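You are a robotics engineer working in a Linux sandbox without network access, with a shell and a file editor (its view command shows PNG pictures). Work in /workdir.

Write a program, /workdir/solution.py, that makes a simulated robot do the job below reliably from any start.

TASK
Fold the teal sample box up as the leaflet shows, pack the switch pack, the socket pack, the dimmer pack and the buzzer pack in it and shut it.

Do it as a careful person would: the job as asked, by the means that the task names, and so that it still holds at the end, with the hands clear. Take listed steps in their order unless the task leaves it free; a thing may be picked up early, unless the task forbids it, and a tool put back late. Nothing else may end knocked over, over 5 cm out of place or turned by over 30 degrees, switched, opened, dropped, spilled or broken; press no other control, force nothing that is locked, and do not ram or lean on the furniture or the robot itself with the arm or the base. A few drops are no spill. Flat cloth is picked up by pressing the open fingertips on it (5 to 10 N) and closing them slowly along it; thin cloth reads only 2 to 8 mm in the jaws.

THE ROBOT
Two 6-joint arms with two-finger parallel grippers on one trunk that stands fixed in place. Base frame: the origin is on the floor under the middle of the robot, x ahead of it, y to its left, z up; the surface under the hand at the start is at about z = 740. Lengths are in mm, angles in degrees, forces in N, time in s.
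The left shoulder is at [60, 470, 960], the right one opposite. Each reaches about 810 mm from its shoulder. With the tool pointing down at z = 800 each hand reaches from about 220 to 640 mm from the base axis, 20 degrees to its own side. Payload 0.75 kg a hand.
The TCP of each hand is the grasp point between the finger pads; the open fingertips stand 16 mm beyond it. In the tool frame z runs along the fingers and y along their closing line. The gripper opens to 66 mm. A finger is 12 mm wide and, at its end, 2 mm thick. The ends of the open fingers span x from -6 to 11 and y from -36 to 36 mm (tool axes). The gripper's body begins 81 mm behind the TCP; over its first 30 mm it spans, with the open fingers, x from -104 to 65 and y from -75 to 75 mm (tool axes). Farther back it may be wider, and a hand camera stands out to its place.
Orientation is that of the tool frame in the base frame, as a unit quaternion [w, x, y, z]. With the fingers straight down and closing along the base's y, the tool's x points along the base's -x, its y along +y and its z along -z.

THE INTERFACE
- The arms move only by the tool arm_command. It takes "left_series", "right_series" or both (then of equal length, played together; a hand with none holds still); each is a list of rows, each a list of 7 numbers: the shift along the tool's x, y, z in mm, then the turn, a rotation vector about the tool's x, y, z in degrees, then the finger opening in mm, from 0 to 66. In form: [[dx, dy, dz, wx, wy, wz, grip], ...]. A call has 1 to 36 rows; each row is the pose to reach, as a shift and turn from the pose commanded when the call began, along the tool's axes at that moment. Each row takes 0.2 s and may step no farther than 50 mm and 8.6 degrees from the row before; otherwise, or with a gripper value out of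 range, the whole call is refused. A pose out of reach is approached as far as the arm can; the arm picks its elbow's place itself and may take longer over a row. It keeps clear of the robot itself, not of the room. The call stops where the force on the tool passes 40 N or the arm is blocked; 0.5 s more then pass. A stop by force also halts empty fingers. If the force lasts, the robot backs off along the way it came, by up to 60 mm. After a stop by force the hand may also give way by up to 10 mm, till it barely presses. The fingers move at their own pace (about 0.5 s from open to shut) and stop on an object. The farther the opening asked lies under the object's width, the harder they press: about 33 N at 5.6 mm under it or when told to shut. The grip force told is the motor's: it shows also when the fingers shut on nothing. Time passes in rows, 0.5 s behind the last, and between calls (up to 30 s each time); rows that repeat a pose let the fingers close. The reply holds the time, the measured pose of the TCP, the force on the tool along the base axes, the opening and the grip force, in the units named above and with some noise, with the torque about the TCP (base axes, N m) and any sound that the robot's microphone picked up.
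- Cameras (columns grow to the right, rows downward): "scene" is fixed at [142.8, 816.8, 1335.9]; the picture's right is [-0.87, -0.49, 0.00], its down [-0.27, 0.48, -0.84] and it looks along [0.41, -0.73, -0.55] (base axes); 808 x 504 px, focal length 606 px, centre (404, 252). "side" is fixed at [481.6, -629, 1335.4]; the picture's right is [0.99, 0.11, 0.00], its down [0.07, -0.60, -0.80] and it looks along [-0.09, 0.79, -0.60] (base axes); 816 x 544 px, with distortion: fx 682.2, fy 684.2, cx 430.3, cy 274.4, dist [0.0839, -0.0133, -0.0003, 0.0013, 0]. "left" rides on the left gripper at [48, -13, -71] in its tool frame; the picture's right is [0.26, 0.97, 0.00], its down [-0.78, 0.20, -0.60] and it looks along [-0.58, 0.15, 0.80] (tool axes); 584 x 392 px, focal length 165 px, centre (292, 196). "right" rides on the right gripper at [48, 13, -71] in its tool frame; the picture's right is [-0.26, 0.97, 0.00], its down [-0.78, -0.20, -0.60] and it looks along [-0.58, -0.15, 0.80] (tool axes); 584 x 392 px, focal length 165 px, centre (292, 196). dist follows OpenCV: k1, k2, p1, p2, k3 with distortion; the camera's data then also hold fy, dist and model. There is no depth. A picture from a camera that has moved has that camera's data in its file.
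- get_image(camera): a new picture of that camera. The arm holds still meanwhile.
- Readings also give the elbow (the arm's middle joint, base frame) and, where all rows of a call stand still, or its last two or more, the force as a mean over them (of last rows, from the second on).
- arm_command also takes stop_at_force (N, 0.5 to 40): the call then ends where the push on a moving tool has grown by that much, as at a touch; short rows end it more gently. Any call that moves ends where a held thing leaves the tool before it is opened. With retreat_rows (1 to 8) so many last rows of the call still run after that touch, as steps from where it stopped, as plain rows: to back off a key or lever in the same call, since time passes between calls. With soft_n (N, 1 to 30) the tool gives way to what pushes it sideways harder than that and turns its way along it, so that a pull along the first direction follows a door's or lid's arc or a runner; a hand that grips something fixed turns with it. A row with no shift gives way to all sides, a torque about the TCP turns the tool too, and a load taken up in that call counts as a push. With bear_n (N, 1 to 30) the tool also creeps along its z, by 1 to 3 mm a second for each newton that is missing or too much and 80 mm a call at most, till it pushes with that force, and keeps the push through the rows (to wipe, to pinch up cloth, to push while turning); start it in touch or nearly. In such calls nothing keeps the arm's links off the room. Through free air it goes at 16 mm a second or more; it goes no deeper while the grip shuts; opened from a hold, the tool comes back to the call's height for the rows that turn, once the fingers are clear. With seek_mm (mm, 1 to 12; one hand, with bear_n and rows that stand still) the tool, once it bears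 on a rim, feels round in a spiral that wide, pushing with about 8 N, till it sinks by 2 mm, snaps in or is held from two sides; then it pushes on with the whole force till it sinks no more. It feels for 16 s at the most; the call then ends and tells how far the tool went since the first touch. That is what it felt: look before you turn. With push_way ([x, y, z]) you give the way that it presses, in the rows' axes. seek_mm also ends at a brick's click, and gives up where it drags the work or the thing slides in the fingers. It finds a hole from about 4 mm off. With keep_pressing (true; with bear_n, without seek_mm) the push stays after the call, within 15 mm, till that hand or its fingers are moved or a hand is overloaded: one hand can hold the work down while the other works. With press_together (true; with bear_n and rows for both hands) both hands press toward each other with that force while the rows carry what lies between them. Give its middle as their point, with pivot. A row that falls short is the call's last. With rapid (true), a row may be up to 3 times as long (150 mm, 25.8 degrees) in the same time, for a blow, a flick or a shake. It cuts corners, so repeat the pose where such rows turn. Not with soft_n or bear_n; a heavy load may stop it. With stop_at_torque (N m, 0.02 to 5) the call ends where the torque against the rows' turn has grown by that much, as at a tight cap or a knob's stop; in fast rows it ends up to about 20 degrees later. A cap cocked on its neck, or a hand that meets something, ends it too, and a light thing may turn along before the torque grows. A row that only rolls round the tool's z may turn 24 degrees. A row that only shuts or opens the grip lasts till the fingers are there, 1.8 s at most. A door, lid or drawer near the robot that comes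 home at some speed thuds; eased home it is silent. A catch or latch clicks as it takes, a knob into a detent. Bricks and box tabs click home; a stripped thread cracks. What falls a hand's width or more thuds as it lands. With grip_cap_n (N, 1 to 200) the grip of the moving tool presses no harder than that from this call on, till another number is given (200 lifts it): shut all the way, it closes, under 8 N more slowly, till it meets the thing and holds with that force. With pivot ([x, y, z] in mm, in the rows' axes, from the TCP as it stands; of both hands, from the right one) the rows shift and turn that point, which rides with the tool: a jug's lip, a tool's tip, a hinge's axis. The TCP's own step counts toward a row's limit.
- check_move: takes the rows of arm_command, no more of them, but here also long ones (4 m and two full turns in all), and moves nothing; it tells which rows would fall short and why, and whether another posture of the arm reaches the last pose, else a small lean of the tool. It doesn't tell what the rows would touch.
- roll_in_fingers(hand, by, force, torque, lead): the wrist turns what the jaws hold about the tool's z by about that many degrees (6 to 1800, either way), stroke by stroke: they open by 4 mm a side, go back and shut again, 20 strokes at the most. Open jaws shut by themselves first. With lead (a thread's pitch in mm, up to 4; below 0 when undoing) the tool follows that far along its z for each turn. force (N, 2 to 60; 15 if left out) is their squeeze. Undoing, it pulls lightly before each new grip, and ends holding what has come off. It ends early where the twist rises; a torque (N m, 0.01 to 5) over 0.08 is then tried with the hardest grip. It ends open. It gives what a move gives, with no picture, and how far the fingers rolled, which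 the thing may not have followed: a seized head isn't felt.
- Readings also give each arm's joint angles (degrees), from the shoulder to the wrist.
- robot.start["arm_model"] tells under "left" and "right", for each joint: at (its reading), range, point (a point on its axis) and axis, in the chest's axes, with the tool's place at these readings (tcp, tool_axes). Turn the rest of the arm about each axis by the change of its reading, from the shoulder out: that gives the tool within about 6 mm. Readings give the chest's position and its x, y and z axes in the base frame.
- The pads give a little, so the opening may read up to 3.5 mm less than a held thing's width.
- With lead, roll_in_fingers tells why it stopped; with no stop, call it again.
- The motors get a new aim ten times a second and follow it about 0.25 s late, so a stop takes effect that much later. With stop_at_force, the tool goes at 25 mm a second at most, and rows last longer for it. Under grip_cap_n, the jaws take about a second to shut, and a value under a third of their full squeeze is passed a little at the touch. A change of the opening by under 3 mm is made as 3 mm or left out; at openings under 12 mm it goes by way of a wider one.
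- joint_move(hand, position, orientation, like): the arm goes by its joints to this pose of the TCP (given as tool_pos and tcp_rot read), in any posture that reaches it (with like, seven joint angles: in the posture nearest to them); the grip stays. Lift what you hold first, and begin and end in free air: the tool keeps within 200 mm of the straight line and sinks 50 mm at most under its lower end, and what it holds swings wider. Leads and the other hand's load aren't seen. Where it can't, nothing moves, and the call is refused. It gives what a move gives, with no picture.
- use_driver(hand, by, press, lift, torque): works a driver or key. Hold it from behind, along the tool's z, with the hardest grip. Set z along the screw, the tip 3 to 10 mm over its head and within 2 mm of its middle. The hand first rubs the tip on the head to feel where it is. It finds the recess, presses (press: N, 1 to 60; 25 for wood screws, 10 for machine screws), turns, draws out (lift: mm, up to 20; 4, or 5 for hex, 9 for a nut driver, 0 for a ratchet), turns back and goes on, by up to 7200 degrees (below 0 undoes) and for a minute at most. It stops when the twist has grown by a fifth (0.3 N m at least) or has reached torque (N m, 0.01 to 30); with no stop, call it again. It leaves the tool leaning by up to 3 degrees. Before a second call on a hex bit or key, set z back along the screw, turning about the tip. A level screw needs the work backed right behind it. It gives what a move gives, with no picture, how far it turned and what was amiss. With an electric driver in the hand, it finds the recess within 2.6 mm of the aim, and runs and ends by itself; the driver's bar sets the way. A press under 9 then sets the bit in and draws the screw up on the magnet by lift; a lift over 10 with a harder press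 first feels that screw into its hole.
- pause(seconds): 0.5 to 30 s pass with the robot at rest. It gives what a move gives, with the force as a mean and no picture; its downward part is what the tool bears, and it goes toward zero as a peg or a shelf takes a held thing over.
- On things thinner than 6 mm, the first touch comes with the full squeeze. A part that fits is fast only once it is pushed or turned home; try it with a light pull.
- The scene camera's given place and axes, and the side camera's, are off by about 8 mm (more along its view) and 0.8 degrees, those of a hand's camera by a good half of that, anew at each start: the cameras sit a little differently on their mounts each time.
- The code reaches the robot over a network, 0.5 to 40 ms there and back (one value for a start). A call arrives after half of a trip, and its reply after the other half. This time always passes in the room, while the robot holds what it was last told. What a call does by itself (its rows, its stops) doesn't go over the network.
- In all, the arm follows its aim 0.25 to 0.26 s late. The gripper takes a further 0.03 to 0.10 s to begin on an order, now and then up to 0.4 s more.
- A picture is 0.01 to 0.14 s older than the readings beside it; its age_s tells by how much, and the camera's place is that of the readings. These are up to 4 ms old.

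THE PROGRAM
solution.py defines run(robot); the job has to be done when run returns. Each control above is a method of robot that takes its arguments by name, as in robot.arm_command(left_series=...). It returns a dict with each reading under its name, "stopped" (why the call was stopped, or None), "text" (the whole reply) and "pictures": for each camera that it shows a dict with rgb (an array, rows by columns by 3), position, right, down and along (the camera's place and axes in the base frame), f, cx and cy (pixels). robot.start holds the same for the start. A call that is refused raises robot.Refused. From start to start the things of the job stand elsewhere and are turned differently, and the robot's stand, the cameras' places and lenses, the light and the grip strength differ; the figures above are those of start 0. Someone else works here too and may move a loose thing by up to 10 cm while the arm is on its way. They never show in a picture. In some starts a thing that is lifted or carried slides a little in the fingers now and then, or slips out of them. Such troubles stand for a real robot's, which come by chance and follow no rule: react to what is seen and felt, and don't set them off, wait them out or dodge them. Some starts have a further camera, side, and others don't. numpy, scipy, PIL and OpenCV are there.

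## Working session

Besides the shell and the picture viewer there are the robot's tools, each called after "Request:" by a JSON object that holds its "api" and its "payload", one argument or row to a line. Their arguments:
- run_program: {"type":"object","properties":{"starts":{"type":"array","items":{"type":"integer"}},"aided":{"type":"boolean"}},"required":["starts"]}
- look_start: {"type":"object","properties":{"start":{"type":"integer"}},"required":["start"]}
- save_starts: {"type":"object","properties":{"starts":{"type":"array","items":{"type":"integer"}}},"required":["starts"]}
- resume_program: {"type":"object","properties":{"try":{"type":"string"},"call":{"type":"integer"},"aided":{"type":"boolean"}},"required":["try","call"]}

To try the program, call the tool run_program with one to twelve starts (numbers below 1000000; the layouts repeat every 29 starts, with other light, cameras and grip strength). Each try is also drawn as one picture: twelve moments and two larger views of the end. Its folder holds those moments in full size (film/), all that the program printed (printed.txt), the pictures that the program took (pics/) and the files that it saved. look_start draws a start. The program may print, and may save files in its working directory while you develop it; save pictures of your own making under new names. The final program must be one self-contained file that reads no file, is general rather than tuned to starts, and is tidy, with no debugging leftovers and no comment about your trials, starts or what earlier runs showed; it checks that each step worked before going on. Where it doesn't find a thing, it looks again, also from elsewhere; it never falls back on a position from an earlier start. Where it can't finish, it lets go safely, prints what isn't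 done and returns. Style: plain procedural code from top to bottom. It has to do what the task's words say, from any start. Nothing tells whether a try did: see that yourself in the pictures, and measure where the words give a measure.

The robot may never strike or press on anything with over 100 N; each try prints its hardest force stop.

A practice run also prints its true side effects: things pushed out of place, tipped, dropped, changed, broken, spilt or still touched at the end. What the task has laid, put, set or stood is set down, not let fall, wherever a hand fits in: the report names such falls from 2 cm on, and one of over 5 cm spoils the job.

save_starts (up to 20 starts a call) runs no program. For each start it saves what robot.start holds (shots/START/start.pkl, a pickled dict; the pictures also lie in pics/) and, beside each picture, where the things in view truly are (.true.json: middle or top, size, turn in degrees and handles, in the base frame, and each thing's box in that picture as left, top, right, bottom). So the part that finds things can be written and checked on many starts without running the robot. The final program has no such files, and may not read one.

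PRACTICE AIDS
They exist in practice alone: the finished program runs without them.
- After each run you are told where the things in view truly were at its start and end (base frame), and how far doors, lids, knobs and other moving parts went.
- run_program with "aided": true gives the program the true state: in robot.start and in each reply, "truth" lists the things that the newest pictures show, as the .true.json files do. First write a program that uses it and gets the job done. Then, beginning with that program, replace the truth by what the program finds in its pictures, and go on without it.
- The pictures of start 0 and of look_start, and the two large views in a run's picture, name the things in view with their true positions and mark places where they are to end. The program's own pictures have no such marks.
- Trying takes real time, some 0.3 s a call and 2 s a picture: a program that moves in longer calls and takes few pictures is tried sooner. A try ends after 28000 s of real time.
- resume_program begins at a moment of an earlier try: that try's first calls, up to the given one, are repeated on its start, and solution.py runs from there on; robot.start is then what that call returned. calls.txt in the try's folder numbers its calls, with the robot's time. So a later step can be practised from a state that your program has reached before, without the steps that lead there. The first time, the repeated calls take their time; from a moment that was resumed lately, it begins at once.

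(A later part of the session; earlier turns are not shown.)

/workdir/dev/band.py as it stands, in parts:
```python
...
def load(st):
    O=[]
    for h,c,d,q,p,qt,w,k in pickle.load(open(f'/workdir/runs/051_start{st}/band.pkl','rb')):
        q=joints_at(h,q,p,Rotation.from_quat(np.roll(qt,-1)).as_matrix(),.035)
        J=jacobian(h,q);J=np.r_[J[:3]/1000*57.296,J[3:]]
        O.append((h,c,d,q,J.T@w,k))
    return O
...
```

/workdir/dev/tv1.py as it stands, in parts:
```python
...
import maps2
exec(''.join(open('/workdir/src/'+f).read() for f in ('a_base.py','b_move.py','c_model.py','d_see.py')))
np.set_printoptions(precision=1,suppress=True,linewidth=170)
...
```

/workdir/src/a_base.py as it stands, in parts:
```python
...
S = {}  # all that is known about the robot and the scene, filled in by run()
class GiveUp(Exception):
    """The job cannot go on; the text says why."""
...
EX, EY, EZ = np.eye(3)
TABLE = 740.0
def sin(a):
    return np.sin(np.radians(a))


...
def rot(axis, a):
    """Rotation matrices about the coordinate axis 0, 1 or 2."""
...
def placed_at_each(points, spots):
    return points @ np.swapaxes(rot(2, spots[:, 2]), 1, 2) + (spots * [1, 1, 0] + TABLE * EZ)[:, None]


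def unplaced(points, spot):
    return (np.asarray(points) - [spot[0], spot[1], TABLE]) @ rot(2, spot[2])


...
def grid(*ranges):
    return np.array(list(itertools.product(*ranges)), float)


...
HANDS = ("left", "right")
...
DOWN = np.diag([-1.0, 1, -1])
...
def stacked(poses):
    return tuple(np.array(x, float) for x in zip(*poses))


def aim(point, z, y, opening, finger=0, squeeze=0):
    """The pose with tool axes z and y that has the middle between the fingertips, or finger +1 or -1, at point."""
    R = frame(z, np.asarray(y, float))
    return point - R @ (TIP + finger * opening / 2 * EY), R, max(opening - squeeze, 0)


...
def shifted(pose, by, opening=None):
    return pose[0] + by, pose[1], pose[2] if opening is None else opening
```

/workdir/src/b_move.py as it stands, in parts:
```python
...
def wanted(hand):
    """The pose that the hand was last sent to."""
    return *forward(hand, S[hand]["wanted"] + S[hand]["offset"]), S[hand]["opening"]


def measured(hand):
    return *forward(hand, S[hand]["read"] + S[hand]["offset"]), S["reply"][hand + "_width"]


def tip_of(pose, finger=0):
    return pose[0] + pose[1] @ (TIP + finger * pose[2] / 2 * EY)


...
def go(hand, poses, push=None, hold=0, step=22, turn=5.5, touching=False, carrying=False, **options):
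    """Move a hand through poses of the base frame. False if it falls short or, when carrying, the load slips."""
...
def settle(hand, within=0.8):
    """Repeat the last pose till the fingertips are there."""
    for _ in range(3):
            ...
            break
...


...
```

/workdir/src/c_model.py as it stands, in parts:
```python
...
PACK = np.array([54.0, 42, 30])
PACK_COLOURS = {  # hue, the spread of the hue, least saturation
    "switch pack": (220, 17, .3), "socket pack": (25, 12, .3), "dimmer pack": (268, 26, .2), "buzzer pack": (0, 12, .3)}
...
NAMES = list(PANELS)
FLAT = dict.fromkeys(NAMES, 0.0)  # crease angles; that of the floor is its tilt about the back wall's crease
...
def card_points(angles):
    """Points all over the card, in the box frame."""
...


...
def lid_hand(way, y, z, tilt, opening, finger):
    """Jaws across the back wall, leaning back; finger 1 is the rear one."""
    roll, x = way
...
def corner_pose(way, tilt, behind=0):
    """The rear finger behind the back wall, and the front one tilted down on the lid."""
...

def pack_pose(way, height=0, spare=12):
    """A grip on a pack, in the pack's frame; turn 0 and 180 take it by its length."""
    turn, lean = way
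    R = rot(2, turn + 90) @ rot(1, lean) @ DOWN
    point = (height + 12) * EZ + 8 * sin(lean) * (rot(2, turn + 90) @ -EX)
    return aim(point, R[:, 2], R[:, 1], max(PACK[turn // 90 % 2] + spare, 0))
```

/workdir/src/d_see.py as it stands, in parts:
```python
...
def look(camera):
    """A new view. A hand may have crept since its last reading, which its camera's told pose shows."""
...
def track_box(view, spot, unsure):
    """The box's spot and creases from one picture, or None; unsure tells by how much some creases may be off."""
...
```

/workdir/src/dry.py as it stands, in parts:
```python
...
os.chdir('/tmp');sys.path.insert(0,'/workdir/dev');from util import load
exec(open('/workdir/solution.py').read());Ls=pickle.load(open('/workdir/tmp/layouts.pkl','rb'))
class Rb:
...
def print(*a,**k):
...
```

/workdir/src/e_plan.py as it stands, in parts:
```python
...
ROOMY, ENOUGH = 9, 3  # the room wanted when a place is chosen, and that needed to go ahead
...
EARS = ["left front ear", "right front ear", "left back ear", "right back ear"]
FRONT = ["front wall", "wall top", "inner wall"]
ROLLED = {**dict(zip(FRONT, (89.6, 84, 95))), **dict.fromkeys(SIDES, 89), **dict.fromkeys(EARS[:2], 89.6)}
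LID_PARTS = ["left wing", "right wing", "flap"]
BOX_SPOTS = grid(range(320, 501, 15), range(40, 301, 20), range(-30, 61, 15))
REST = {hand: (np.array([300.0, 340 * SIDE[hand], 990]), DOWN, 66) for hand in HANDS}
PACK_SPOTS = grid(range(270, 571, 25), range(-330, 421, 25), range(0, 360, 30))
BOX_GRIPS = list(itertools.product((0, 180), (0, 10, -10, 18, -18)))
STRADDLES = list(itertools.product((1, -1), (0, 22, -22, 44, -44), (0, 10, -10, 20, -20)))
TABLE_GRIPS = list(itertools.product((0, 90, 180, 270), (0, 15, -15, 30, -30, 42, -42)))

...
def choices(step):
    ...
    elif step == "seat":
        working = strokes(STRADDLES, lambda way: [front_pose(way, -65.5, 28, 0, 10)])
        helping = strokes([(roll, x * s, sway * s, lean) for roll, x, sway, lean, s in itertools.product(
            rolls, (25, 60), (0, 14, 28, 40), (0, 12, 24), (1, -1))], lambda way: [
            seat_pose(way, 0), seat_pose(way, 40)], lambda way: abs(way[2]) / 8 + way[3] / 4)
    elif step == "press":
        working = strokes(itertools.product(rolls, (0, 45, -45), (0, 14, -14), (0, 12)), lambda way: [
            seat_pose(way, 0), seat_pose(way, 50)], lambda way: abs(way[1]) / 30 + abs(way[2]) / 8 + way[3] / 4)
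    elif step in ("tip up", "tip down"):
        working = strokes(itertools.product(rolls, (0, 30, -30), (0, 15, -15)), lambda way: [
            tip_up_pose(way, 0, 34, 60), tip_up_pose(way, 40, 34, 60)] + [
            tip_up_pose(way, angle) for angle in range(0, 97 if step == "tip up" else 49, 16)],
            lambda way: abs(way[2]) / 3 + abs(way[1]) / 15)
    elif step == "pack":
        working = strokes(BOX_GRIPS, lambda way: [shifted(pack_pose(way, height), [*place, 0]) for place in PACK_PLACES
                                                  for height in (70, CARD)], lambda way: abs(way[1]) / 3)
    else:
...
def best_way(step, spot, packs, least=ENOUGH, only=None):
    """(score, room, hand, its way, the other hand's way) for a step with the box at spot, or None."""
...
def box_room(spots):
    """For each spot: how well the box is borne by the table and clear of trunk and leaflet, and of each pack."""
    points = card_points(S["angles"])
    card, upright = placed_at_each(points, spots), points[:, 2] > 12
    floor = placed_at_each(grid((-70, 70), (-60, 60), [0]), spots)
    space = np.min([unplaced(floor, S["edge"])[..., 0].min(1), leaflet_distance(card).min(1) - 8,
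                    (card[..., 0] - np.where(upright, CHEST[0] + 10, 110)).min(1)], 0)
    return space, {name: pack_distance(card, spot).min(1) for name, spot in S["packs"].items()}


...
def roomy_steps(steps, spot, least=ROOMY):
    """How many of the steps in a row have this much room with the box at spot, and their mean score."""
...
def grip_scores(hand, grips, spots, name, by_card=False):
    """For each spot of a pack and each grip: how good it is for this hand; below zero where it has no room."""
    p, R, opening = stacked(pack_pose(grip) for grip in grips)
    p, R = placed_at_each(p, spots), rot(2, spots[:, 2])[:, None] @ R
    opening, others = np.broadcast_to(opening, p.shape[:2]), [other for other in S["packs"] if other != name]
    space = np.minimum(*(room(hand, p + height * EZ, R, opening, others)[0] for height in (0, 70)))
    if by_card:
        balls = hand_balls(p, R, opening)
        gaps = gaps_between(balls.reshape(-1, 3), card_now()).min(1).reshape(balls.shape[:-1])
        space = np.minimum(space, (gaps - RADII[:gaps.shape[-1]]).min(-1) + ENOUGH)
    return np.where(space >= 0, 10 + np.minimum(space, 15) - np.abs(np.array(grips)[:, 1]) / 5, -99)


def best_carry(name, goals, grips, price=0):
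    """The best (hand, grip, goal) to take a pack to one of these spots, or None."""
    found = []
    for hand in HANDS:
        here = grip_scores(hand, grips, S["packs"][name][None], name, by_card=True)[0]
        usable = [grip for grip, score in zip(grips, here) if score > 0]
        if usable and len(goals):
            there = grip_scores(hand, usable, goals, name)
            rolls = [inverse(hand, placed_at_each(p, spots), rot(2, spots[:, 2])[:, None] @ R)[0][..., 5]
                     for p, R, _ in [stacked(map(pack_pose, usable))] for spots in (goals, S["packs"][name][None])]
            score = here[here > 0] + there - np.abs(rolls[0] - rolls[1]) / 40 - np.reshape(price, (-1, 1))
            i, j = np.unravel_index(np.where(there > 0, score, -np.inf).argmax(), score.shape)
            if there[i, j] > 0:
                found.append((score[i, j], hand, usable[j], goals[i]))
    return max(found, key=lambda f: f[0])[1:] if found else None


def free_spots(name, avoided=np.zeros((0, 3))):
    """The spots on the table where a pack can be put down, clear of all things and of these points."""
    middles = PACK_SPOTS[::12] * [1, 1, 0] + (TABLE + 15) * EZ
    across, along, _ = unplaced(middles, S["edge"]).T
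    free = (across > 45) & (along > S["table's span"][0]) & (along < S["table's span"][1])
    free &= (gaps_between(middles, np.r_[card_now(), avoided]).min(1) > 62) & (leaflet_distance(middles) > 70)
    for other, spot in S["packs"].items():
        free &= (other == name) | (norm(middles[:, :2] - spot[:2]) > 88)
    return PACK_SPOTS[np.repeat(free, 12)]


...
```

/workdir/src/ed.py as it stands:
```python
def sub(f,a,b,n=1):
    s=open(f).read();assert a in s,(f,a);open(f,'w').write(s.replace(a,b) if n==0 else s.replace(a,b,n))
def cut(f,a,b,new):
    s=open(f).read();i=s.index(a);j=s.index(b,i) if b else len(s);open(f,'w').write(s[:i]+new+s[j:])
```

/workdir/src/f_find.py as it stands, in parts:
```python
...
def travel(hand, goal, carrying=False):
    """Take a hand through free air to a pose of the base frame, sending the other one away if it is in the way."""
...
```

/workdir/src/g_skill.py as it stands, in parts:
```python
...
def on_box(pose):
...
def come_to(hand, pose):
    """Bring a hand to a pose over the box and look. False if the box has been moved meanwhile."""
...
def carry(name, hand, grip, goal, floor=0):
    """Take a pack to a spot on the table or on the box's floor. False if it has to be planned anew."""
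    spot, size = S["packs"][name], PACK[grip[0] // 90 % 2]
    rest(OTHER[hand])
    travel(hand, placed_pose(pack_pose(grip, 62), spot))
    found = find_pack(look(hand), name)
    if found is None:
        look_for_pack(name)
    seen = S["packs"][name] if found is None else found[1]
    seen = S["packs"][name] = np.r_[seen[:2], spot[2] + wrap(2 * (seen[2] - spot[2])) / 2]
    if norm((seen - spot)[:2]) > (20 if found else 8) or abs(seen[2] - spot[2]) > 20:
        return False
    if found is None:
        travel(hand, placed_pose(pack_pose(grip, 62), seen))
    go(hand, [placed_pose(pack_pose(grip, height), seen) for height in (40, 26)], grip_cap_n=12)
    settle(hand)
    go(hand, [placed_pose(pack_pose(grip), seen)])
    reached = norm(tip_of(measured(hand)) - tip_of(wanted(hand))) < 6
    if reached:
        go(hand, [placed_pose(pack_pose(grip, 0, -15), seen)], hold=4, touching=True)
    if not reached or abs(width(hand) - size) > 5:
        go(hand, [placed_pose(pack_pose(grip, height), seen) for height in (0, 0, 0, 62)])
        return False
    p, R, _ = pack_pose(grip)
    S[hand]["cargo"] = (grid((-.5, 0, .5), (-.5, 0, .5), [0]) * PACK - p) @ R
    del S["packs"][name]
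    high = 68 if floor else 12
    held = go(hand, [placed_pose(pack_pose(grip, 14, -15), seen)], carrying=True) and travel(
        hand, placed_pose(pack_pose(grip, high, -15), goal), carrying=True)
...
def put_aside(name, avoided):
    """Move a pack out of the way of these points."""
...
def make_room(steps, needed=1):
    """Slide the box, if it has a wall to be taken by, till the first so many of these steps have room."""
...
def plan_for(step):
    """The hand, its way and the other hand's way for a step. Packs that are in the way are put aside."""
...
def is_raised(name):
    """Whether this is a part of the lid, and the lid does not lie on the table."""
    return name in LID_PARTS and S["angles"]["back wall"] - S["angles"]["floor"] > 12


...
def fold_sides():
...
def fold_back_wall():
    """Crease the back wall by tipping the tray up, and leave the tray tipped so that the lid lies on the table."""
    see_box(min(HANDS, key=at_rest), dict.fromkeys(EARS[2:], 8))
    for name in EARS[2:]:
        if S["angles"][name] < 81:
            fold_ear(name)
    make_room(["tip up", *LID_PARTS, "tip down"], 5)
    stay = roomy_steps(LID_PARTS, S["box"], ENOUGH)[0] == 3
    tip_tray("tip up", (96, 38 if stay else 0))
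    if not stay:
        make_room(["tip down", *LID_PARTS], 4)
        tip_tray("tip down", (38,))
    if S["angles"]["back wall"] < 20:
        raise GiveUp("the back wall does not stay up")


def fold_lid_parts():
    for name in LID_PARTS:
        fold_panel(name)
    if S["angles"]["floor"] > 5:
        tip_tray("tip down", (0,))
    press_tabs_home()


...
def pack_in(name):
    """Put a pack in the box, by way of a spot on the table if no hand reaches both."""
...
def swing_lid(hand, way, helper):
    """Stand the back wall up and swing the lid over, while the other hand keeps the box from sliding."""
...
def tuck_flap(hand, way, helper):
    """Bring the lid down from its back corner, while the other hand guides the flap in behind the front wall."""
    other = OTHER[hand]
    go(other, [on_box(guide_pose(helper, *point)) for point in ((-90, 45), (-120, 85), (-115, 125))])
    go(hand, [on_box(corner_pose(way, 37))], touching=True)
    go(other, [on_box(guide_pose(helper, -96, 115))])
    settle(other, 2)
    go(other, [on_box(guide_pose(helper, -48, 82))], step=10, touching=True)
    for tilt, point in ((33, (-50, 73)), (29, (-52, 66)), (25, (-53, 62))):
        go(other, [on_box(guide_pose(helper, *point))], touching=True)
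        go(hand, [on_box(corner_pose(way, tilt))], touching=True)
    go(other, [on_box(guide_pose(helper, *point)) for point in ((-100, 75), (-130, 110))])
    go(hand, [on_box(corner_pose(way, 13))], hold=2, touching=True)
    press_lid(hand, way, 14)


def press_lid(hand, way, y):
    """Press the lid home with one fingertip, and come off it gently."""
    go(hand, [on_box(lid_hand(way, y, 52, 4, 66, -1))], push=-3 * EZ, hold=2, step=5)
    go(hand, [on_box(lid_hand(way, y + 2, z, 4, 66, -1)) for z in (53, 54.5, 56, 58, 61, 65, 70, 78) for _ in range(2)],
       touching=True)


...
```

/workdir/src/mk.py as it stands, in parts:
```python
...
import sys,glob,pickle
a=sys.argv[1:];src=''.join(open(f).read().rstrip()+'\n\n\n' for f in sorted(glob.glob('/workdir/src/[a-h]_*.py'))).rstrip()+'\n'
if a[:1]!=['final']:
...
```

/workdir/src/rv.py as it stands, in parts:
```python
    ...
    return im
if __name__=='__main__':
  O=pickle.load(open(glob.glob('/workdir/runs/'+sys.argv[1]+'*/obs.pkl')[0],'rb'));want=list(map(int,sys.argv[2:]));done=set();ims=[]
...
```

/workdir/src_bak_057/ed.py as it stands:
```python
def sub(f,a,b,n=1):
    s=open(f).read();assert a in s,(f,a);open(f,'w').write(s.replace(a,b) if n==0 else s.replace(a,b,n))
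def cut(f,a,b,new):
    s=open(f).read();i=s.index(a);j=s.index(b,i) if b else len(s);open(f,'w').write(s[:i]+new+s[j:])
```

```bash
cd /workdir/src; cat > /tmp/e.py <<'E'
from ed import *
cut('g_skill.py','def press_lid(',None,'''def press_lid(hand, way, y, opening):
    """Press the lid home with the front fingertip, and come off it gently."""
    go(hand, [on_box(lid_hand(way, y, 52.5, 4, opening, -1))], push=-1.5 * EZ, hold=2, step=5)
    go(hand, [on_box(lid_hand(way, y + 2, z, 4, opening, -1)) for z in (53, 54.5, 56, 58, 61, 65, 70, 80)
              for _ in range(2)], touching=True)


def is_shut(hand, way):
    """Look at the lid from behind, where the least gap shows. If it is not shut, note how it stands."""
    travel(hand, on_box(shifted(corner_pose(way, 37), [0, 90, 60])))
    known, locked = S["angles"], S["locked"]
    S.update(angles={**known, **SHUT}, locked=[name for name in NAMES if name != "lid"])
    fit = track_box(look(hand), S["box"], {"lid": 6})
    S["locked"] = locked
    if fit and fit["share"] > 0.58 and fit["angles"]["lid"] > 85:
        return True
    S["angles"] = known
    see_box(hand, {"lid": 6}, [SHUT] + [{"back wall": back, "lid": lid, "flap": flap} for back, lid, flap in (
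        (87, 72, 98), (72, 55, 60), (52, 52, 60), (33, 10, 60))])
    return False


def shut_lid():
    """Shut the lid, and press it down again till it is seen to stay."""
    for _ in range(7):
        hand, way, helper = plan_for("lid")
        if S["angles"]["back wall"] + S["angles"]["lid"] < 160:
            if swing_lid(hand, way, helper):
                tuck_flap(hand, way, helper)
                S["angles"].update(SHUT)
            elif S["holding"] is None and tip_of(measured(hand))[2] < TABLE + 100:
                go(hand, [shifted(wanted(hand), rot(2, S["box"][2]) @ [0, 25, 30])])
            else:
                continue
        elif not come_to(hand, lid_hand(way, -30, 120, 4, 0, -1)):
            continue
        if S["angles"]["back wall"] + S["angles"]["lid"] >= 160:
            go(hand, [on_box(lid_hand(way, -30, 85, 4, 0, -1))], hold=2)
            settle(hand, 1.5)
            press_lid(hand, way, -30, 0)
        if is_shut(hand, way):
            return
    raise GiveUp("the lid does not stay shut")
''')
sub('g_skill.py','    press_lid(hand, way, 14)','    press_lid(hand, way, 14, 66)')
sub('e_plan.py','LID_PARTS = [','SHUT = {"back wall": 88.5, "lid": 90, "flap": 88, **dict.fromkeys(EARS[2:], 89)}\nLID_PARTS = [')
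E
PYTHONPATH=. python3 /tmp/e.py
cat > study.py <<'E'
# planner over layouts, following the real flow with the moves stubbed
import sys,time,pickle,glob
exec(''.join(open(f).read()+'\n\n' for f in sorted(glob.glob('/workdir/src/[a-h]_*.py'))))
np.set_printoptions(precision=0,suppress=True)
Ls=pickle.load(open('/workdir/tmp/layouts.pkl','rb'))
out=[]
def rest(h): pass
def let_up(): S['holding']=None
def see_box(*a,**k): pass
def at_rest(h): return True
def carry(name,hand,grip,goal,floor=0):
    S['packs'][name]=np.array(goal);out.append(f'{name[:2]}{hand[0].upper()}'+('' if floor else str(goal[:2])));return True
def lies_in_box(*a): return True
def slide_box(struck,legs):
    for name in struck: put_aside(name, placed_at_each(card_points(S["angles"])[::2], np.concatenate(legs)[::2]).reshape(-1, 3))
    S['box']=legs[-1][-1];out.append(f"->{S['box']}L{len(legs)}")
def do(st,**after):
    h,w,hp=plan_for(st);r=best_way(st,S['box'],S['packs'],-9);r=r[1] if r else -99
    out.append(st.replace('left ','l').replace('right ','r')[:2]+f'{h[0].upper()}{r:.0f}' if r<7 or st in('roll','lid') else '.');S['angles'].update(after)
def fold_panel(n):
    if is_raised(n): tip_tray('tip down',(42,))
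    do(n,**{n:60 if n=='flap' else 88})
def fold_ear(n): do(n,**{n:88})
def tip_tray(st,a): do(st,**{'floor':min(a[-1],35),'back wall':35});out.append('T')
def press_tabs_home(): do('press')
if __name__=='__main__':
  for s in map(int,sys.argv[1:] or range(29)):
    b,P,L,E=Ls[s];S.update(box=b,packs=dict(P),leaflet=L,edge=E,angles=dict(FLAT),rooms={},holding=None,shunned=set(),plan=None,loose=list(P));t=time.time();out.clear()
    along=unplaced([[*thing[:2], TABLE] for thing in [b,*P.values()]],E)[:,1];S["table's span"]=along.min()-45,along.max()+200
    try:
        fold_sides()
        for n in EARS: fold_ear(n)
        do('inner wall');do('roll',**ROLLED);fold_back_wall();fold_lid_parts()
        for n in PACK_COLOURS: pack_in(n)
        do('lid')
    except GiveUp as e: out.append('!!!'+str(e))
    print(s,b,*out,round(time.time()-t),flush=True)
E
export OMP_NUM_THREADS=1; (timeout 550 python3 study.py $(seq 0 2 28) > /tmp/s0.txt 2>&1 &  timeout 550 python3 study.py $(seq 1 2 27) > /tmp/s1.txt 2>&1; wait); cat /tmp/s0.txt /tmp/s1.txt | sort -n | sed 's/\. /./g;s/  */ /g'
```

```text
0 [437.186.-22.] .......soR[ 345.-155.] ->[380. 60.-15.]L1 soR[ 420.-205.] roR18 .T ....T .swR soR diR buR liL28 4
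1 [368.171.-19.] .->[380.160. 15.]L1 ......roR14 ->[395.140. 0.]L1 .T ....T .swR[270.-30.] swL soR[395. -5.] soL diR[295.-55.] diL buL liL39 10
2 [394.111. 22.] ......->[335.140. 15.]L1 .roR10 ->[395.140. 0.]L1 .T ....T .swR[395. -5.] swL soR[395. -5.] soL diR[320.-30.] diL buR[395. -5.] buL liL39 4
3 [336.114. 71.] ....->[395.100. 60.]L1 ..swR[ 495.-155.] ->[320. 40. 15.]L1 .roR17 ->[335. 40. 15.]L1 .T ->[350. 40.-15.]L1 .T ..!!!no hand reaches the box for the flap 3
4 [367. 97.-29.] ..->[380. 80.-30.]L1 .....roR18 ->[365. 40.-15.]L1 .T ....T .swR soR diR buR liL28 5
5 [436.237. -8.] .......->[335.140. 15.]L1 soR[ 295.-130.] roR20 ->[395.140. 0.]L1 .T ....T .swR[320.-30.] swL soR[370. -5.] soL diR[270. 20.] diL buR[395. -5.] buL liL39 6
6 [391.158. -6.] .lsL4 .....->[350.140. 15.]L1 roR15 ->[395.140. 0.]L1 .T ....T .swL soR[320.-30.] soL diR[270.-55.] diL buR[295. -5.] buL liL39 3
7 [381.102. 11.] .->[380.160. 15.]L1 ......roR14 ->[395.140. 0.]L1 .T ....T .swR[320. -5.] swL soR[295. -5.] soL diR[320. -5.] diL buR[320. -5.] buL liL39 7
8 [431.108.-23.] .->[365.140. 0.]L1 ......roR10 ->[395.140. 0.]L1 .T ....T .swR[395. -5.] swL soR[395. -5.] soL diR[395. -5.] diL buR[395. -5.] buL liL39 9
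9 [ 494. 318.-182.] ..->[ 365. 160.-345.]L1 lfR3 ...inL5 diR[ 320.-105.] roR14 ->[ 395. 140.-360.]L1 .T ....T .swR[295. -5.] swL soR[395. -5.] soL diL buR[295. -5.] buL liL39 9
10 [442.204. 2.] .......->[350.140. 15.]L1 diR[ 420.-130.] roR22 ->[395.140. 0.]L1 .T ....T .swR[295. -5.] swL soR[395. -5.] soL diR[295. -5.] diL buR[395. -5.] buL liL39 4
11 [396.187.-44.] ...->[350.140. 0.]L1 ....roR14 ->[395.140. 0.]L1 .T ....T .swR[345. -5.] swL soR[345. -5.] soL diR[295. -5.] diL buR[295. -5.] buL liL39 8
12 [342.135. 2.] .buR[520.-55.] ->[380.160. 15.]L1 ......roR14 ->[395.140. -0.]L1 .T ....T .swR[395. -5.] swL soR[270. 20.] soL diR[345.-30.] diL buR[370. -5.] buL liL39 7
13 [321.156. 18.] .swR[ 470.-105.] diR[570.-55.] ->[380.100. 30.]L1 .....->[335.140. 15.]L1 .roR20 ->[365.100. 15.]L1 .T ->[350.100.-15.]L1 .T .!!!no hand reaches the box for the right wing 3
14 [475.219. 1.] ..lfL3 ->[380.160. 15.]L1 ....roR14 ->[395.140. -0.]L1 .T ....T .swR[370. -5.] swL soR[395. -5.] soL diR[395. -5.] diL buR[395. -5.] buL liL39 7
15 [428. 32. 33.] ...->[365.160. 15.]L1 ....roR18 ->[395.140. 0.]L1 .T ....T .swR[395. -5.] swL soR[295. -5.] soL diR[295. -5.] diL buL liL39 8
16 [423.178. 14.] ......->[335.140. 15.]L1 .roR7 ->[395.140. 0.]L1 .T ....T .swL soR[395. -5.] soL diR[295. -5.] diL buR[395. -5.] buL liL39 4
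17 [448.244. -8.] .......buR[ 570.-105.] ->[395. 60.-30.]L1 roR22 ->[395. 60.-15.]L1 .T ....T .swR[345.-80.] swL !!!no hand reaches the socket pack 3
18 [389.192. 12.] .......->[365.160. 45.]L2 swR[ 570.-180.] roR15 ->[395.140. 0.]L1 .T ....T .swR[ 295.-105.] swL soL diR[295. -5.] diL buR[395. -5.] buL liL39 3
19 [374.140. 16.] .->[380.160. 15.]L1 .lfL7 ....soR[ 345.-130.] roR14 ->[395.140. 0.]L1 .T ....T .swR[395. -5.] swL soR[395. -5.] soL diR[395. -5.] diL buR[295. -5.] buL liL39 7
20 [501.175. 15.] ..lfL5 ->[380.160. 15.]L1 ....swR[ 520.-155.] roR14 ->[395.140. 0.]L1 .T ....T .swR[370. -5.] swL soR[370. -5.] soL diR[370. -5.] diL buR[370. -5.] buL liL39 7
21 [407.179. -7.] .......->[350.140. 15.]L1 diR[ 420.-130.] roR8 ->[395.140. 0.]L1 .T ....T .swR[270. 20.] swL soR[395. -5.] soL diR[295. -5.] diL buR[320. -5.] buL liL39 3
22 [428. 41. 14.] ...->[365. 80.-30.]L1 ....roR14 ->[365. 40.-15.]L1 .T ....T .swR soR diR buR liL28 8
23 [444.230.-27.] .......swR[ 470.-205.] ->[395. 40.-15.]L1 roR3 .T ....T .swR soR diL[570.395.] diL buR liL32 2
24 [463.141.-16.] .->[365.140. 0.]L1 ......roR10 ->[395.140. 0.]L1 .T ....T .swR[370. -5.] swL soR[395. -5.] soL diR[395. -5.] diL buR[345. -5.] buL liL39 6
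25 [345.157. 48.] ...->[395.160. 45.]L1 ...->[320. 40. 15.]L1 .roR17 ->[335. 40. 15.]L1 .T ->[335. 40.-15.]L1 .T ....T .swR soR diR[470.-55.] diR buL[470.-55.] buR !!!no hand reaches the box for the lid 3
26 [510.190. -4.] .swR[395.-80.] ->[380.160. 15.]L1 .lfL7 ....swR[ 445.-105.] roR14 ->[395.140. -0.]L1 .T ....T .swR[395. -5.] swL soR[395. -5.] soL diR[395. -5.] diL buR[345. -5.] buL liL39 7
27 [370.164. 18.] .->[380.160. 15.]L1 .lfL7 ....swR[ 445.-105.] roR14 ->[395.140. 0.]L1 .T ....T .swR[295. -5.] swL soR[345.-30.] soL diR[395. -5.] diL buR[370. -5.] buL liL39 7
28 [268.348. 33.] .soL[520.170.] diL[570.245.] ->[380.120. 15.]L1 .....->[335.140. 15.]L1 .roR20 soL[570.145.] ->[335. 40.-15.]L1 .T ....T .->[335. 40. 0.]L1 swR soL diL buL liL32 4
```

```bash
cd /workdir/src; cat > /tmp/st2.py <<'E'
import sys;sys.argv=sys.argv[:1];__name__='x'
exec(open('/workdir/src/study.py').read())
for s in range(29): print(s,Ls[s][2],Ls[s][3],end=' | ')
print()
for s in (3,13,25,17):
    b,P,L,E=Ls[s];S.update(box=b,packs={},leaflet=L,edge=E,angles={**FLAT,**ROLLED,**dict.fromkeys(EARS,88)},rooms={},holding=None,shunned=set(),plan=None)
    print(s,L,E,[p[:2] for p in P.values()])
    spots=grid(range(290,501,15),range(-60,301,20),range(-60,61,15));space,_=box_room(spots);spots=spots[space>0]
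    steps=['tip up','tip down',*LID_PARTS,'press','pack','lid']
    R=np.array([[(best_way(st,sp,(),0) or (0,-1))[1] for st in steps] for sp in spots])
    for nm,cols in (('all',range(8)),('up+parts',range(5)),('parts',range(1,5)),('wings',(1,2,3)),('flap',(1,4)),('packlid',(6,7)),('up',(0,))):
        m=R[:,list(cols)].min(1);k=np.argsort(-m)[:4];print('  ',nm,(m>=3).sum(),(m>=9).sum(),[f'{spots[i]}{m[i]:.0f}' for i in k])
E
OMP_NUM_THREADS=1 python3 /tmp/st2.py | sed 's/\. */ /g;s/  */ /g;s/array//g'
```

```text
0 [722 311 12 ] [292 0 0 ] | 1 [642 131 1 ] [204 4 1 ] | 2 [624 160 -4 ] [209 0 0 ] | 3 [470 272 54 ] [112 108 44 ] | 4 [614 304 -2 ] [204 4 1 ] | 5 [642 222 14 ] [200 0 0 ] | 6 [610 177 0 ] [204 4 1 ] | 7 [620 129 -4 ] [244 0 0 ] | 8 [662 160 -4 ] [248 -4 -1 ] | 9 [692 287 -4 ] [248 0 0 ] | 10 [622 187 14 ] [248 -4 -1 ] | 11 [656 251 -3 ] [244 0 0 ] | 12 [618 185 -1 ] [196 0 0 ] | 13 [418 383 29 ] [150 144 44 ] | 14 [740 310 -1 ] [300 5 1 ] | 15 [648 198 -1 ] [200 0 0 ] | 16 [664 188 -4 ] [248 4 1 ] | 17 [692 198 1 ] [296 5 1 ] | 18 [597 304 2 ] [240 0 0 ] | 19 [694 148 -10 ] [240 0 0 ] | 20 [736 239 7 ] [300 5 1 ] | 21 [577 346 12 ] [208 -7 -2 ] | 22 [694 116 -5 ] [248 0 0 ] | 23 [650 262 -5 ] [300 5 1 ] | 24 [712 258 -17 ] [296 5 1 ] | 25 [470 292 50 ] [100 104 46 ] | 26 [678 284 6 ] [296 0 0 ] | 27 [676 300 9 ] [248 0 0 ] | 28 [376 471 37 ] [110 110 45 ] | 
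3 [470 272 54 ] [112 108 44 ] [([441 , -99 ]), ([588 , -69 ]), ([ 621 , -182 ]), ([629 , 58 ])]
 all 0 0 ['[320 0 -45 ]-1', '[320 40 0 ]-1', '[320 40 15 ]-1', '[320 60 15 ]-1']
 up+parts 2 1 ['[365 -20 -15 ]22', '[380 -40 -15 ]4', '[500 0 45 ]-1', '[500 0 60 ]-1']
 parts 32 17 ['[500 -20 45 ]22', '[365 -20 -15 ]22', '[470 -40 30 ]18', '[485 -40 45 ]17']
 wings 37 19 ['[500 -40 45 ]32', '[500 -60 45 ]30', '[500 -20 45 ]28', '[485 -60 30 ]26']
 flap 99 76 ['[410 -60 30 ]31', '[425 -40 30 ]30', '[455 -40 45 ]29', '[455 0 45 ]29']
 packlid 9 3 ['[395 -20 15 ]14', '[425 -20 15 ]11', '[410 -20 15 ]11', '[365 -20 15 ]9']
 up 47 33 ['[320 40 0 ]29', '[320 60 15 ]28', '[350 60 15 ]27', '[380 -40 -30 ]23']
13 [418 383 29 ] [150 144 44 ] [([470 , -73 ]), ([594 , 129 ]), ([521 , 12 ]), ([ 675 , -152 ])]
 all 0 0 ['[305 120 0 ]-1', '[320 100 15 ]-1', '[320 120 15 ]-1', '[320 140 15 ]-1']
 up+parts 0 0 ['[305 120 0 ]-1', '[320 100 15 ]-1', '[320 120 15 ]-1', '[320 140 15 ]-1']
 parts 25 15 ['[500 -20 45 ]22', '[470 -40 30 ]18', '[485 -40 45 ]17', '[485 0 45 ]17']
 wings 30 17 ['[500 -40 45 ]32', '[500 -60 45 ]30', '[500 -20 45 ]28', '[485 -60 30 ]21']
 flap 77 64 ['[350 100 15 ]39', '[350 80 15 ]35', '[305 120 0 ]32', '[350 120 15 ]30']
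 packlid 8 5 ['[410 20 15 ]23', '[380 40 15 ]18', '[380 60 15 ]16', '[425 0 15 ]16']
 up 65 55 ['[305 120 0 ]35', '[320 100 15 ]32', '[320 120 15 ]32', '[365 100 15 ]31']
25 [470 292 50 ] [100 104 46 ] [([ 575 , -242 ]), ([ 451 , -154 ]), ([622 , -74 ]), ([622 , 56 ])]
 all 0 0 ['[305 40 0 ]-1', '[305 60 0 ]-1', '[305 80 0 ]-1', '[320 -20 -45 ]-1']
 up+parts 11 7 ['[350 0 -15 ]22', '[365 -20 -15 ]20', '[380 -20 -15 ]18', '[335 20 -15 ]16']
 parts 41 23 ['[500 -20 45 ]22', '[350 0 -15 ]22', '[365 -20 -15 ]20', '[380 -20 -15 ]18']
 wings 46 25 ['[500 -40 45 ]32', '[500 -60 45 ]30', '[500 -20 45 ]28', '[485 -60 30 ]26']
 flap 142 115 ['[320 60 0 ]36', '[305 60 0 ]35', '[305 40 0 ]32', '[410 -60 30 ]31']
 packlid 27 17 ['[365 -20 0 ]21', '[395 -20 15 ]18', '[425 0 15 ]17', '[365 -20 15 ]17']
 up 94 73 ['[305 60 0 ]38', '[305 80 0 ]38', '[320 60 0 ]37', '[320 100 15 ]32']
17 [692 198 1 ] [296 5 1 ] [([478 , -88 ]), ([603 , 29 ]), ([ 497 , -204 ]), ([488 , 3 ])]
 all 210 134 ['[410 40 0 ]26', '[410 100 0 ]25', '[425 100 0 ]24', '[455 120 15 ]23']
 up+parts 380 259 ['[500 260 30 ]35', '[485 220 30 ]32', '[485 240 30 ]32', '[500 240 30 ]32']
 parts 422 286 ['[410 300 -30 ]35', '[500 260 30 ]35', '[395 300 -30 ]33', '[410 280 -30 ]32']
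 wings 438 292 ['[410 300 -30 ]35', '[500 260 30 ]35', '[395 300 -30 ]33', '[410 280 -30 ]32']
 flap 748 707 ['[485 240 -15 ]48', '[395 220 -30 ]48', '[395 220 -15 ]48', '[395 220 0 ]48']
 packlid 394 353 ['[365 120 0 ]39', '[365 140 0 ]39', '[365 160 0 ]39', '[380 140 0 ]39']
 up 711 665 ['[485 280 15 ]48', '[380 140 0 ]48', '[440 220 15 ]48', '[455 240 15 ]48']
```

```bash
cd /workdir/src; cat > /tmp/e.py <<'E'
from ed import *
sub('e_plan.py','grid(range(320, 501, 15), range(40, 301, 20), range(-30, 61, 15))','grid(range(320, 501, 15), range(-40, 301, 20), range(-30, 61, 15))')
sub('e_plan.py','''    points = card_points(S["angles"])
    card, upright''','''    points = card_points(S["angles"] if S["angles"]["flap"] > 30 else {**S["angles"], "back wall": 0})
    card, upright''')
sub('g_skill.py','''    for name in LID_PARTS:
        fold_panel(name)
''','''    for k, name in enumerate(LID_PARTS):
        if not roomy_steps([name], S["box"], ENOUGH)[0]:
            if S["angles"]["floor"] > 5:
                tip_tray("tip down", (0,))
            make_room(["tip down", *LID_PARTS[k:]], 2)
        fold_panel(name)
''')
sub('g_skill.py','''    stay = roomy_steps(LID_PARTS, S["box"], ENOUGH)[0] == 3
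    tip_tray("tip up", (96, 38 if stay else 0))
    if not stay:
        make_room(["tip down", *LID_PARTS], 4)
        tip_tray("tip down", (38,))
''','''    tip_tray("tip up", (96, 38 if roomy_steps(LID_PARTS, S["box"], ENOUGH)[0] else 0))
''')
E
PYTHONPATH=. python3 /tmp/e.py
export OMP_NUM_THREADS=1; (timeout 550 python3 study.py $(seq 0 2 28) > /tmp/s0.txt 2>&1 &  timeout 550 python3 study.py $(seq 1 2 27) > /tmp/s1.txt 2>&1; wait); cat /tmp/s0.txt /tmp/s1.txt | sort -n | sed 's/\. /./g;s/  */ /g' | grep '!!!\|^\(3\|13\|17\|25\|28\|23\|0\|4\|22\) '
cat > /tmp/st3.py <<'E'
import sys;sys.argv=[0,'17']
exec(open('/workdir/src/study.py').read())
n='socket pack';print(S['packs'],S['box'])
for hand in HANDS:
    print(hand,grip_scores(hand,TABLE_GRIPS,S['packs'][n][None],n,True).max(),grip_scores(hand,TABLE_GRIPS,S['packs'][n][None],n).max())
keep=S['packs'];S['packs']={n:keep[n]}
for hand in HANDS: print(hand,grip_scores(hand,TABLE_GRIPS,S['packs'][n][None],n,True).round())
E
python3 /tmp/st3.py | tail -8
```

```text
0 [437.186.-22.] .......soR[ 345.-155.] ->[380. 60.-15.]L1 soR[ 420.-205.] roR18 .T ....T .swR soR diR buR liL28 4
3 [336.114. 71.] ....swR[ 520.-230.] ->[380.-20. 30.]L1 ...roR20 ->[365.-20.-15.]L1 .T ....T .->[395.-20. 15.]L1 swR soR[ 470.-155.] soR diR[ 495.-155.] diR buL[545. 95.] buL liL14 4
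4 [367. 97.-29.] ..->[380. 80.-30.]L1 .....roR18 ->[365. 40.-15.]L1 .T ....T .swR soR diR buR liL28 5
13 [321.156. 18.] .swR[ 470.-105.] diR[570.-55.] ->[380.100. 30.]L1 .....->[335.140. 15.]L1 .roR20 ->[365.100. 15.]L1 .T swR[ 520.-155.] !!!the dimmer pack is in the way and cannot be moved 4
17 [448.244. -8.] .......buR[ 570.-105.] ->[395. 60.-30.]L1 roR22 ->[395. 60.-15.]L1 .T ....T .swR[345.-80.] swL !!!no hand reaches the socket pack 3
22 [428. 41. 14.] ...->[365. 80.-30.]L1 ....roR14 ->[365. 40.-15.]L1 .T ....T .swR soR diR buR liL28 9
23 [444.230.-27.] .......swR[ 470.-205.] ->[395. 40.-15.]L1 roR3 .T ....T .swR soR diL[570.395.] diL buR liL32 2
25 [345.157. 48.] ...soR[ 495.-180.] ->[350. 0. 0.]L1 ....roR21 ->[350. 0.-15.]L1 .T ....T .->[365.-20. 0.]L1 swR soR diR[ 545.-155.] diR buL[520.120.] buL liL21 4
28 [268.348. 33.] .soL[520.170.] diL[570.245.] ->[380.120. 15.]L1 .....->[335.140. 15.]L1 .roR20 soL[570.145.] ->[335. 40.-15.]L1 .T ....T .->[335. 40. 0.]L1 swR soL diL buL liL32 5
17 [448. 244.  -8.] . . . . . . . buR[ 570. -105.] ->[395.  60. -30.]L1 roR22 ->[395.  60. -15.]L1 . T . . . . T . swR[345. -80.] swL !!!no hand reaches the socket pack 5
{'socket pack': array([603.,  29.,  90.]), 'dimmer pack': array([ 497., -204., -105.]), 'buzzer pack': array([ 570., -105.,  150.])} [395.  60. -15.]
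left -99.0 -99.0
right -99.0 -99.0
left [[-99. -99. -99. -99. -99. -99. -99. -99. -99. -99. -99. -99. -99. -99.
  -99. -99. -99. -99. -99. -99. -99. -99. -99. -99. -99. -99. -99. -99.]]
right [[-99. -99. -99. -99. -99. -99. -99. -99. -99. -99. -99. -99. -99. -99.
  -99. -99. -99. -99. -99. -99. -99. -99. -99. -99. -99. -99. -99. -99.]]
```

```bash
cd /workdir/src; cat > /tmp/e.py <<'E'
from ed import *
sub('e_plan.py','grid(range(270, 571, 25), range(-330, 421, 25), range(0, 360, 30))','grid(range(270, 671, 25), range(-380, 421, 25), range(0, 360, 30))')
sub('e_plan.py','''(0, 15, -15, 30, -30, 42, -42)))''','''(0, 15, -15, 30, -30, 42, -42))) + list(
    itertools.product((0, 72, 90, 108, 180, 252, 270, 288), (50, -50)))''')
sub('e_plan.py','free = (across > 45) & (along','free = (across > 45) & (across < 380) & (along')
sub('e_plan.py','''    p, R, opening = stacked(pack_pose(grip) for grip in grips)
''','''    p, R, opening = stacked(pack_pose(grip) for grip in grips)
''')
sub('e_plan.py','there = grip_scores(hand, usable, goals, name)','there = grip_scores(hand, [squared(grip) for grip in usable], goals, name)')
cut('c_model.py','def pack_pose(',None,'''def squared(way):
    """The grip on a pack once the shutting jaws have turned it square to them."""
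    return 90 * round(way[0] / 90), way[1]


def pack_width(way):
    return PACK[round(way[0] / 90) % 2] + abs(way[0] - squared(way)[0]) * 0.6


def pack_pose(way, height=0, spare=12):
    """A grip on a pack, in the pack's frame; turn 0 and 180 take it by its length."""
    turn, lean = way
    R = rot(2, turn + 90) @ rot(1, lean) @ DOWN
    point = (height + 12) * EZ + 8 * sin(lean) * (rot(2, turn + 90) @ -EX)
    return aim(point, R[:, 2], R[:, 1], pack_width(way) + spare)
''')
sub('g_skill.py','spot, size = S["packs"][name], PACK[grip[0] // 90 % 2]','spot, size = S["packs"][name], pack_width(squared(grip))')
sub('g_skill.py','''    if reached:
        go(''','''    if reached:
        seen, grip = seen + (grip[0] - squared(grip)[0]) * EZ, squared(grip)
        go(''')
E
PYTHONPATH=. python3 /tmp/e.py
export OMP_NUM_THREADS=1; (timeout 550 python3 study.py $(seq 0 2 28) > /tmp/s0.txt 2>&1 &  timeout 550 python3 study.py $(seq 1 2 27) > /tmp/s1.txt 2>&1; wait); cat /tmp/s0.txt /tmp/s1.txt | sort -n | sed 's/\. /./g;s/  */ /g' | grep '!!!\|^\(3\|13\|17\|25\|28\|23\) '; cat /tmp/s0.txt /tmp/s1.txt | wc -l
```

```text
3 [336.114. 71.] ....swR[ 520.-230.] ->[380.-20. 30.]L1 ...roR20 ->[365.-20.-15.]L1 .T ....T .->[395.-20. 15.]L1 swR soR[ 470.-155.] soR diR[ 495.-155.] diR buL[545. 95.] buL liL14 4
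13 [321.156. 18.] .swR[ 470.-105.] diR[570.-55.] ->[380.100. 30.]L1 .....->[335.140. 15.]L1 .roR20 ->[365.100. 15.]L1 .T swR[ 520.-155.] diR[ 595.-105.] ->[470.-40. 30.]L1 .T ....T .->[410. 20. 15.]L1 swR[295.195.] swL[295.295.] swL soL diR[ 520.-105.] diR buR[ 545.-155.] buR liL23 7
17 [448.244. -8.] .......buR[ 570.-105.] ->[395. 60.-30.]L1 roR22 ->[395. 60.-15.]L1 .T ....T .swR[345.-80.] swL soL[595.245.] soL diR buR liL30 4
23 [444.230.-27.] .......swR[ 470.-205.] ->[395. 40.-15.]L1 roR3 .T ....T .swR soR diL[570.395.] diL buR liL32 2
25 [345.157. 48.] ...soR[ 495.-180.] ->[350. 0. 0.]L1 ....roR21 ->[350. 0.-15.]L1 .T ....T .->[365.-20. 0.]L1 swR soR diR[ 595.-230.] diR buL[520.120.] buL liL21 4
28 [268.348. 33.] .soL[520.170.] diL[595.120.] ->[380.120. 15.]L1 .....->[335.140. 15.]L1 .roR20 soL[520.-55.] ->[335. 40.-15.]L1 .T ....T .->[335. 40. 0.]L1 swR soR diL[345.295.] diL buL liL32 5
29
```

```bash
cd /workdir/src; python3 mk.py 13; python3 -m pyflakes ../solution.py 2>/dev/null | head; python3 -c "import ast;ast.parse(open('/workdir/solution.py').read())"
```

```text
(no output)
```

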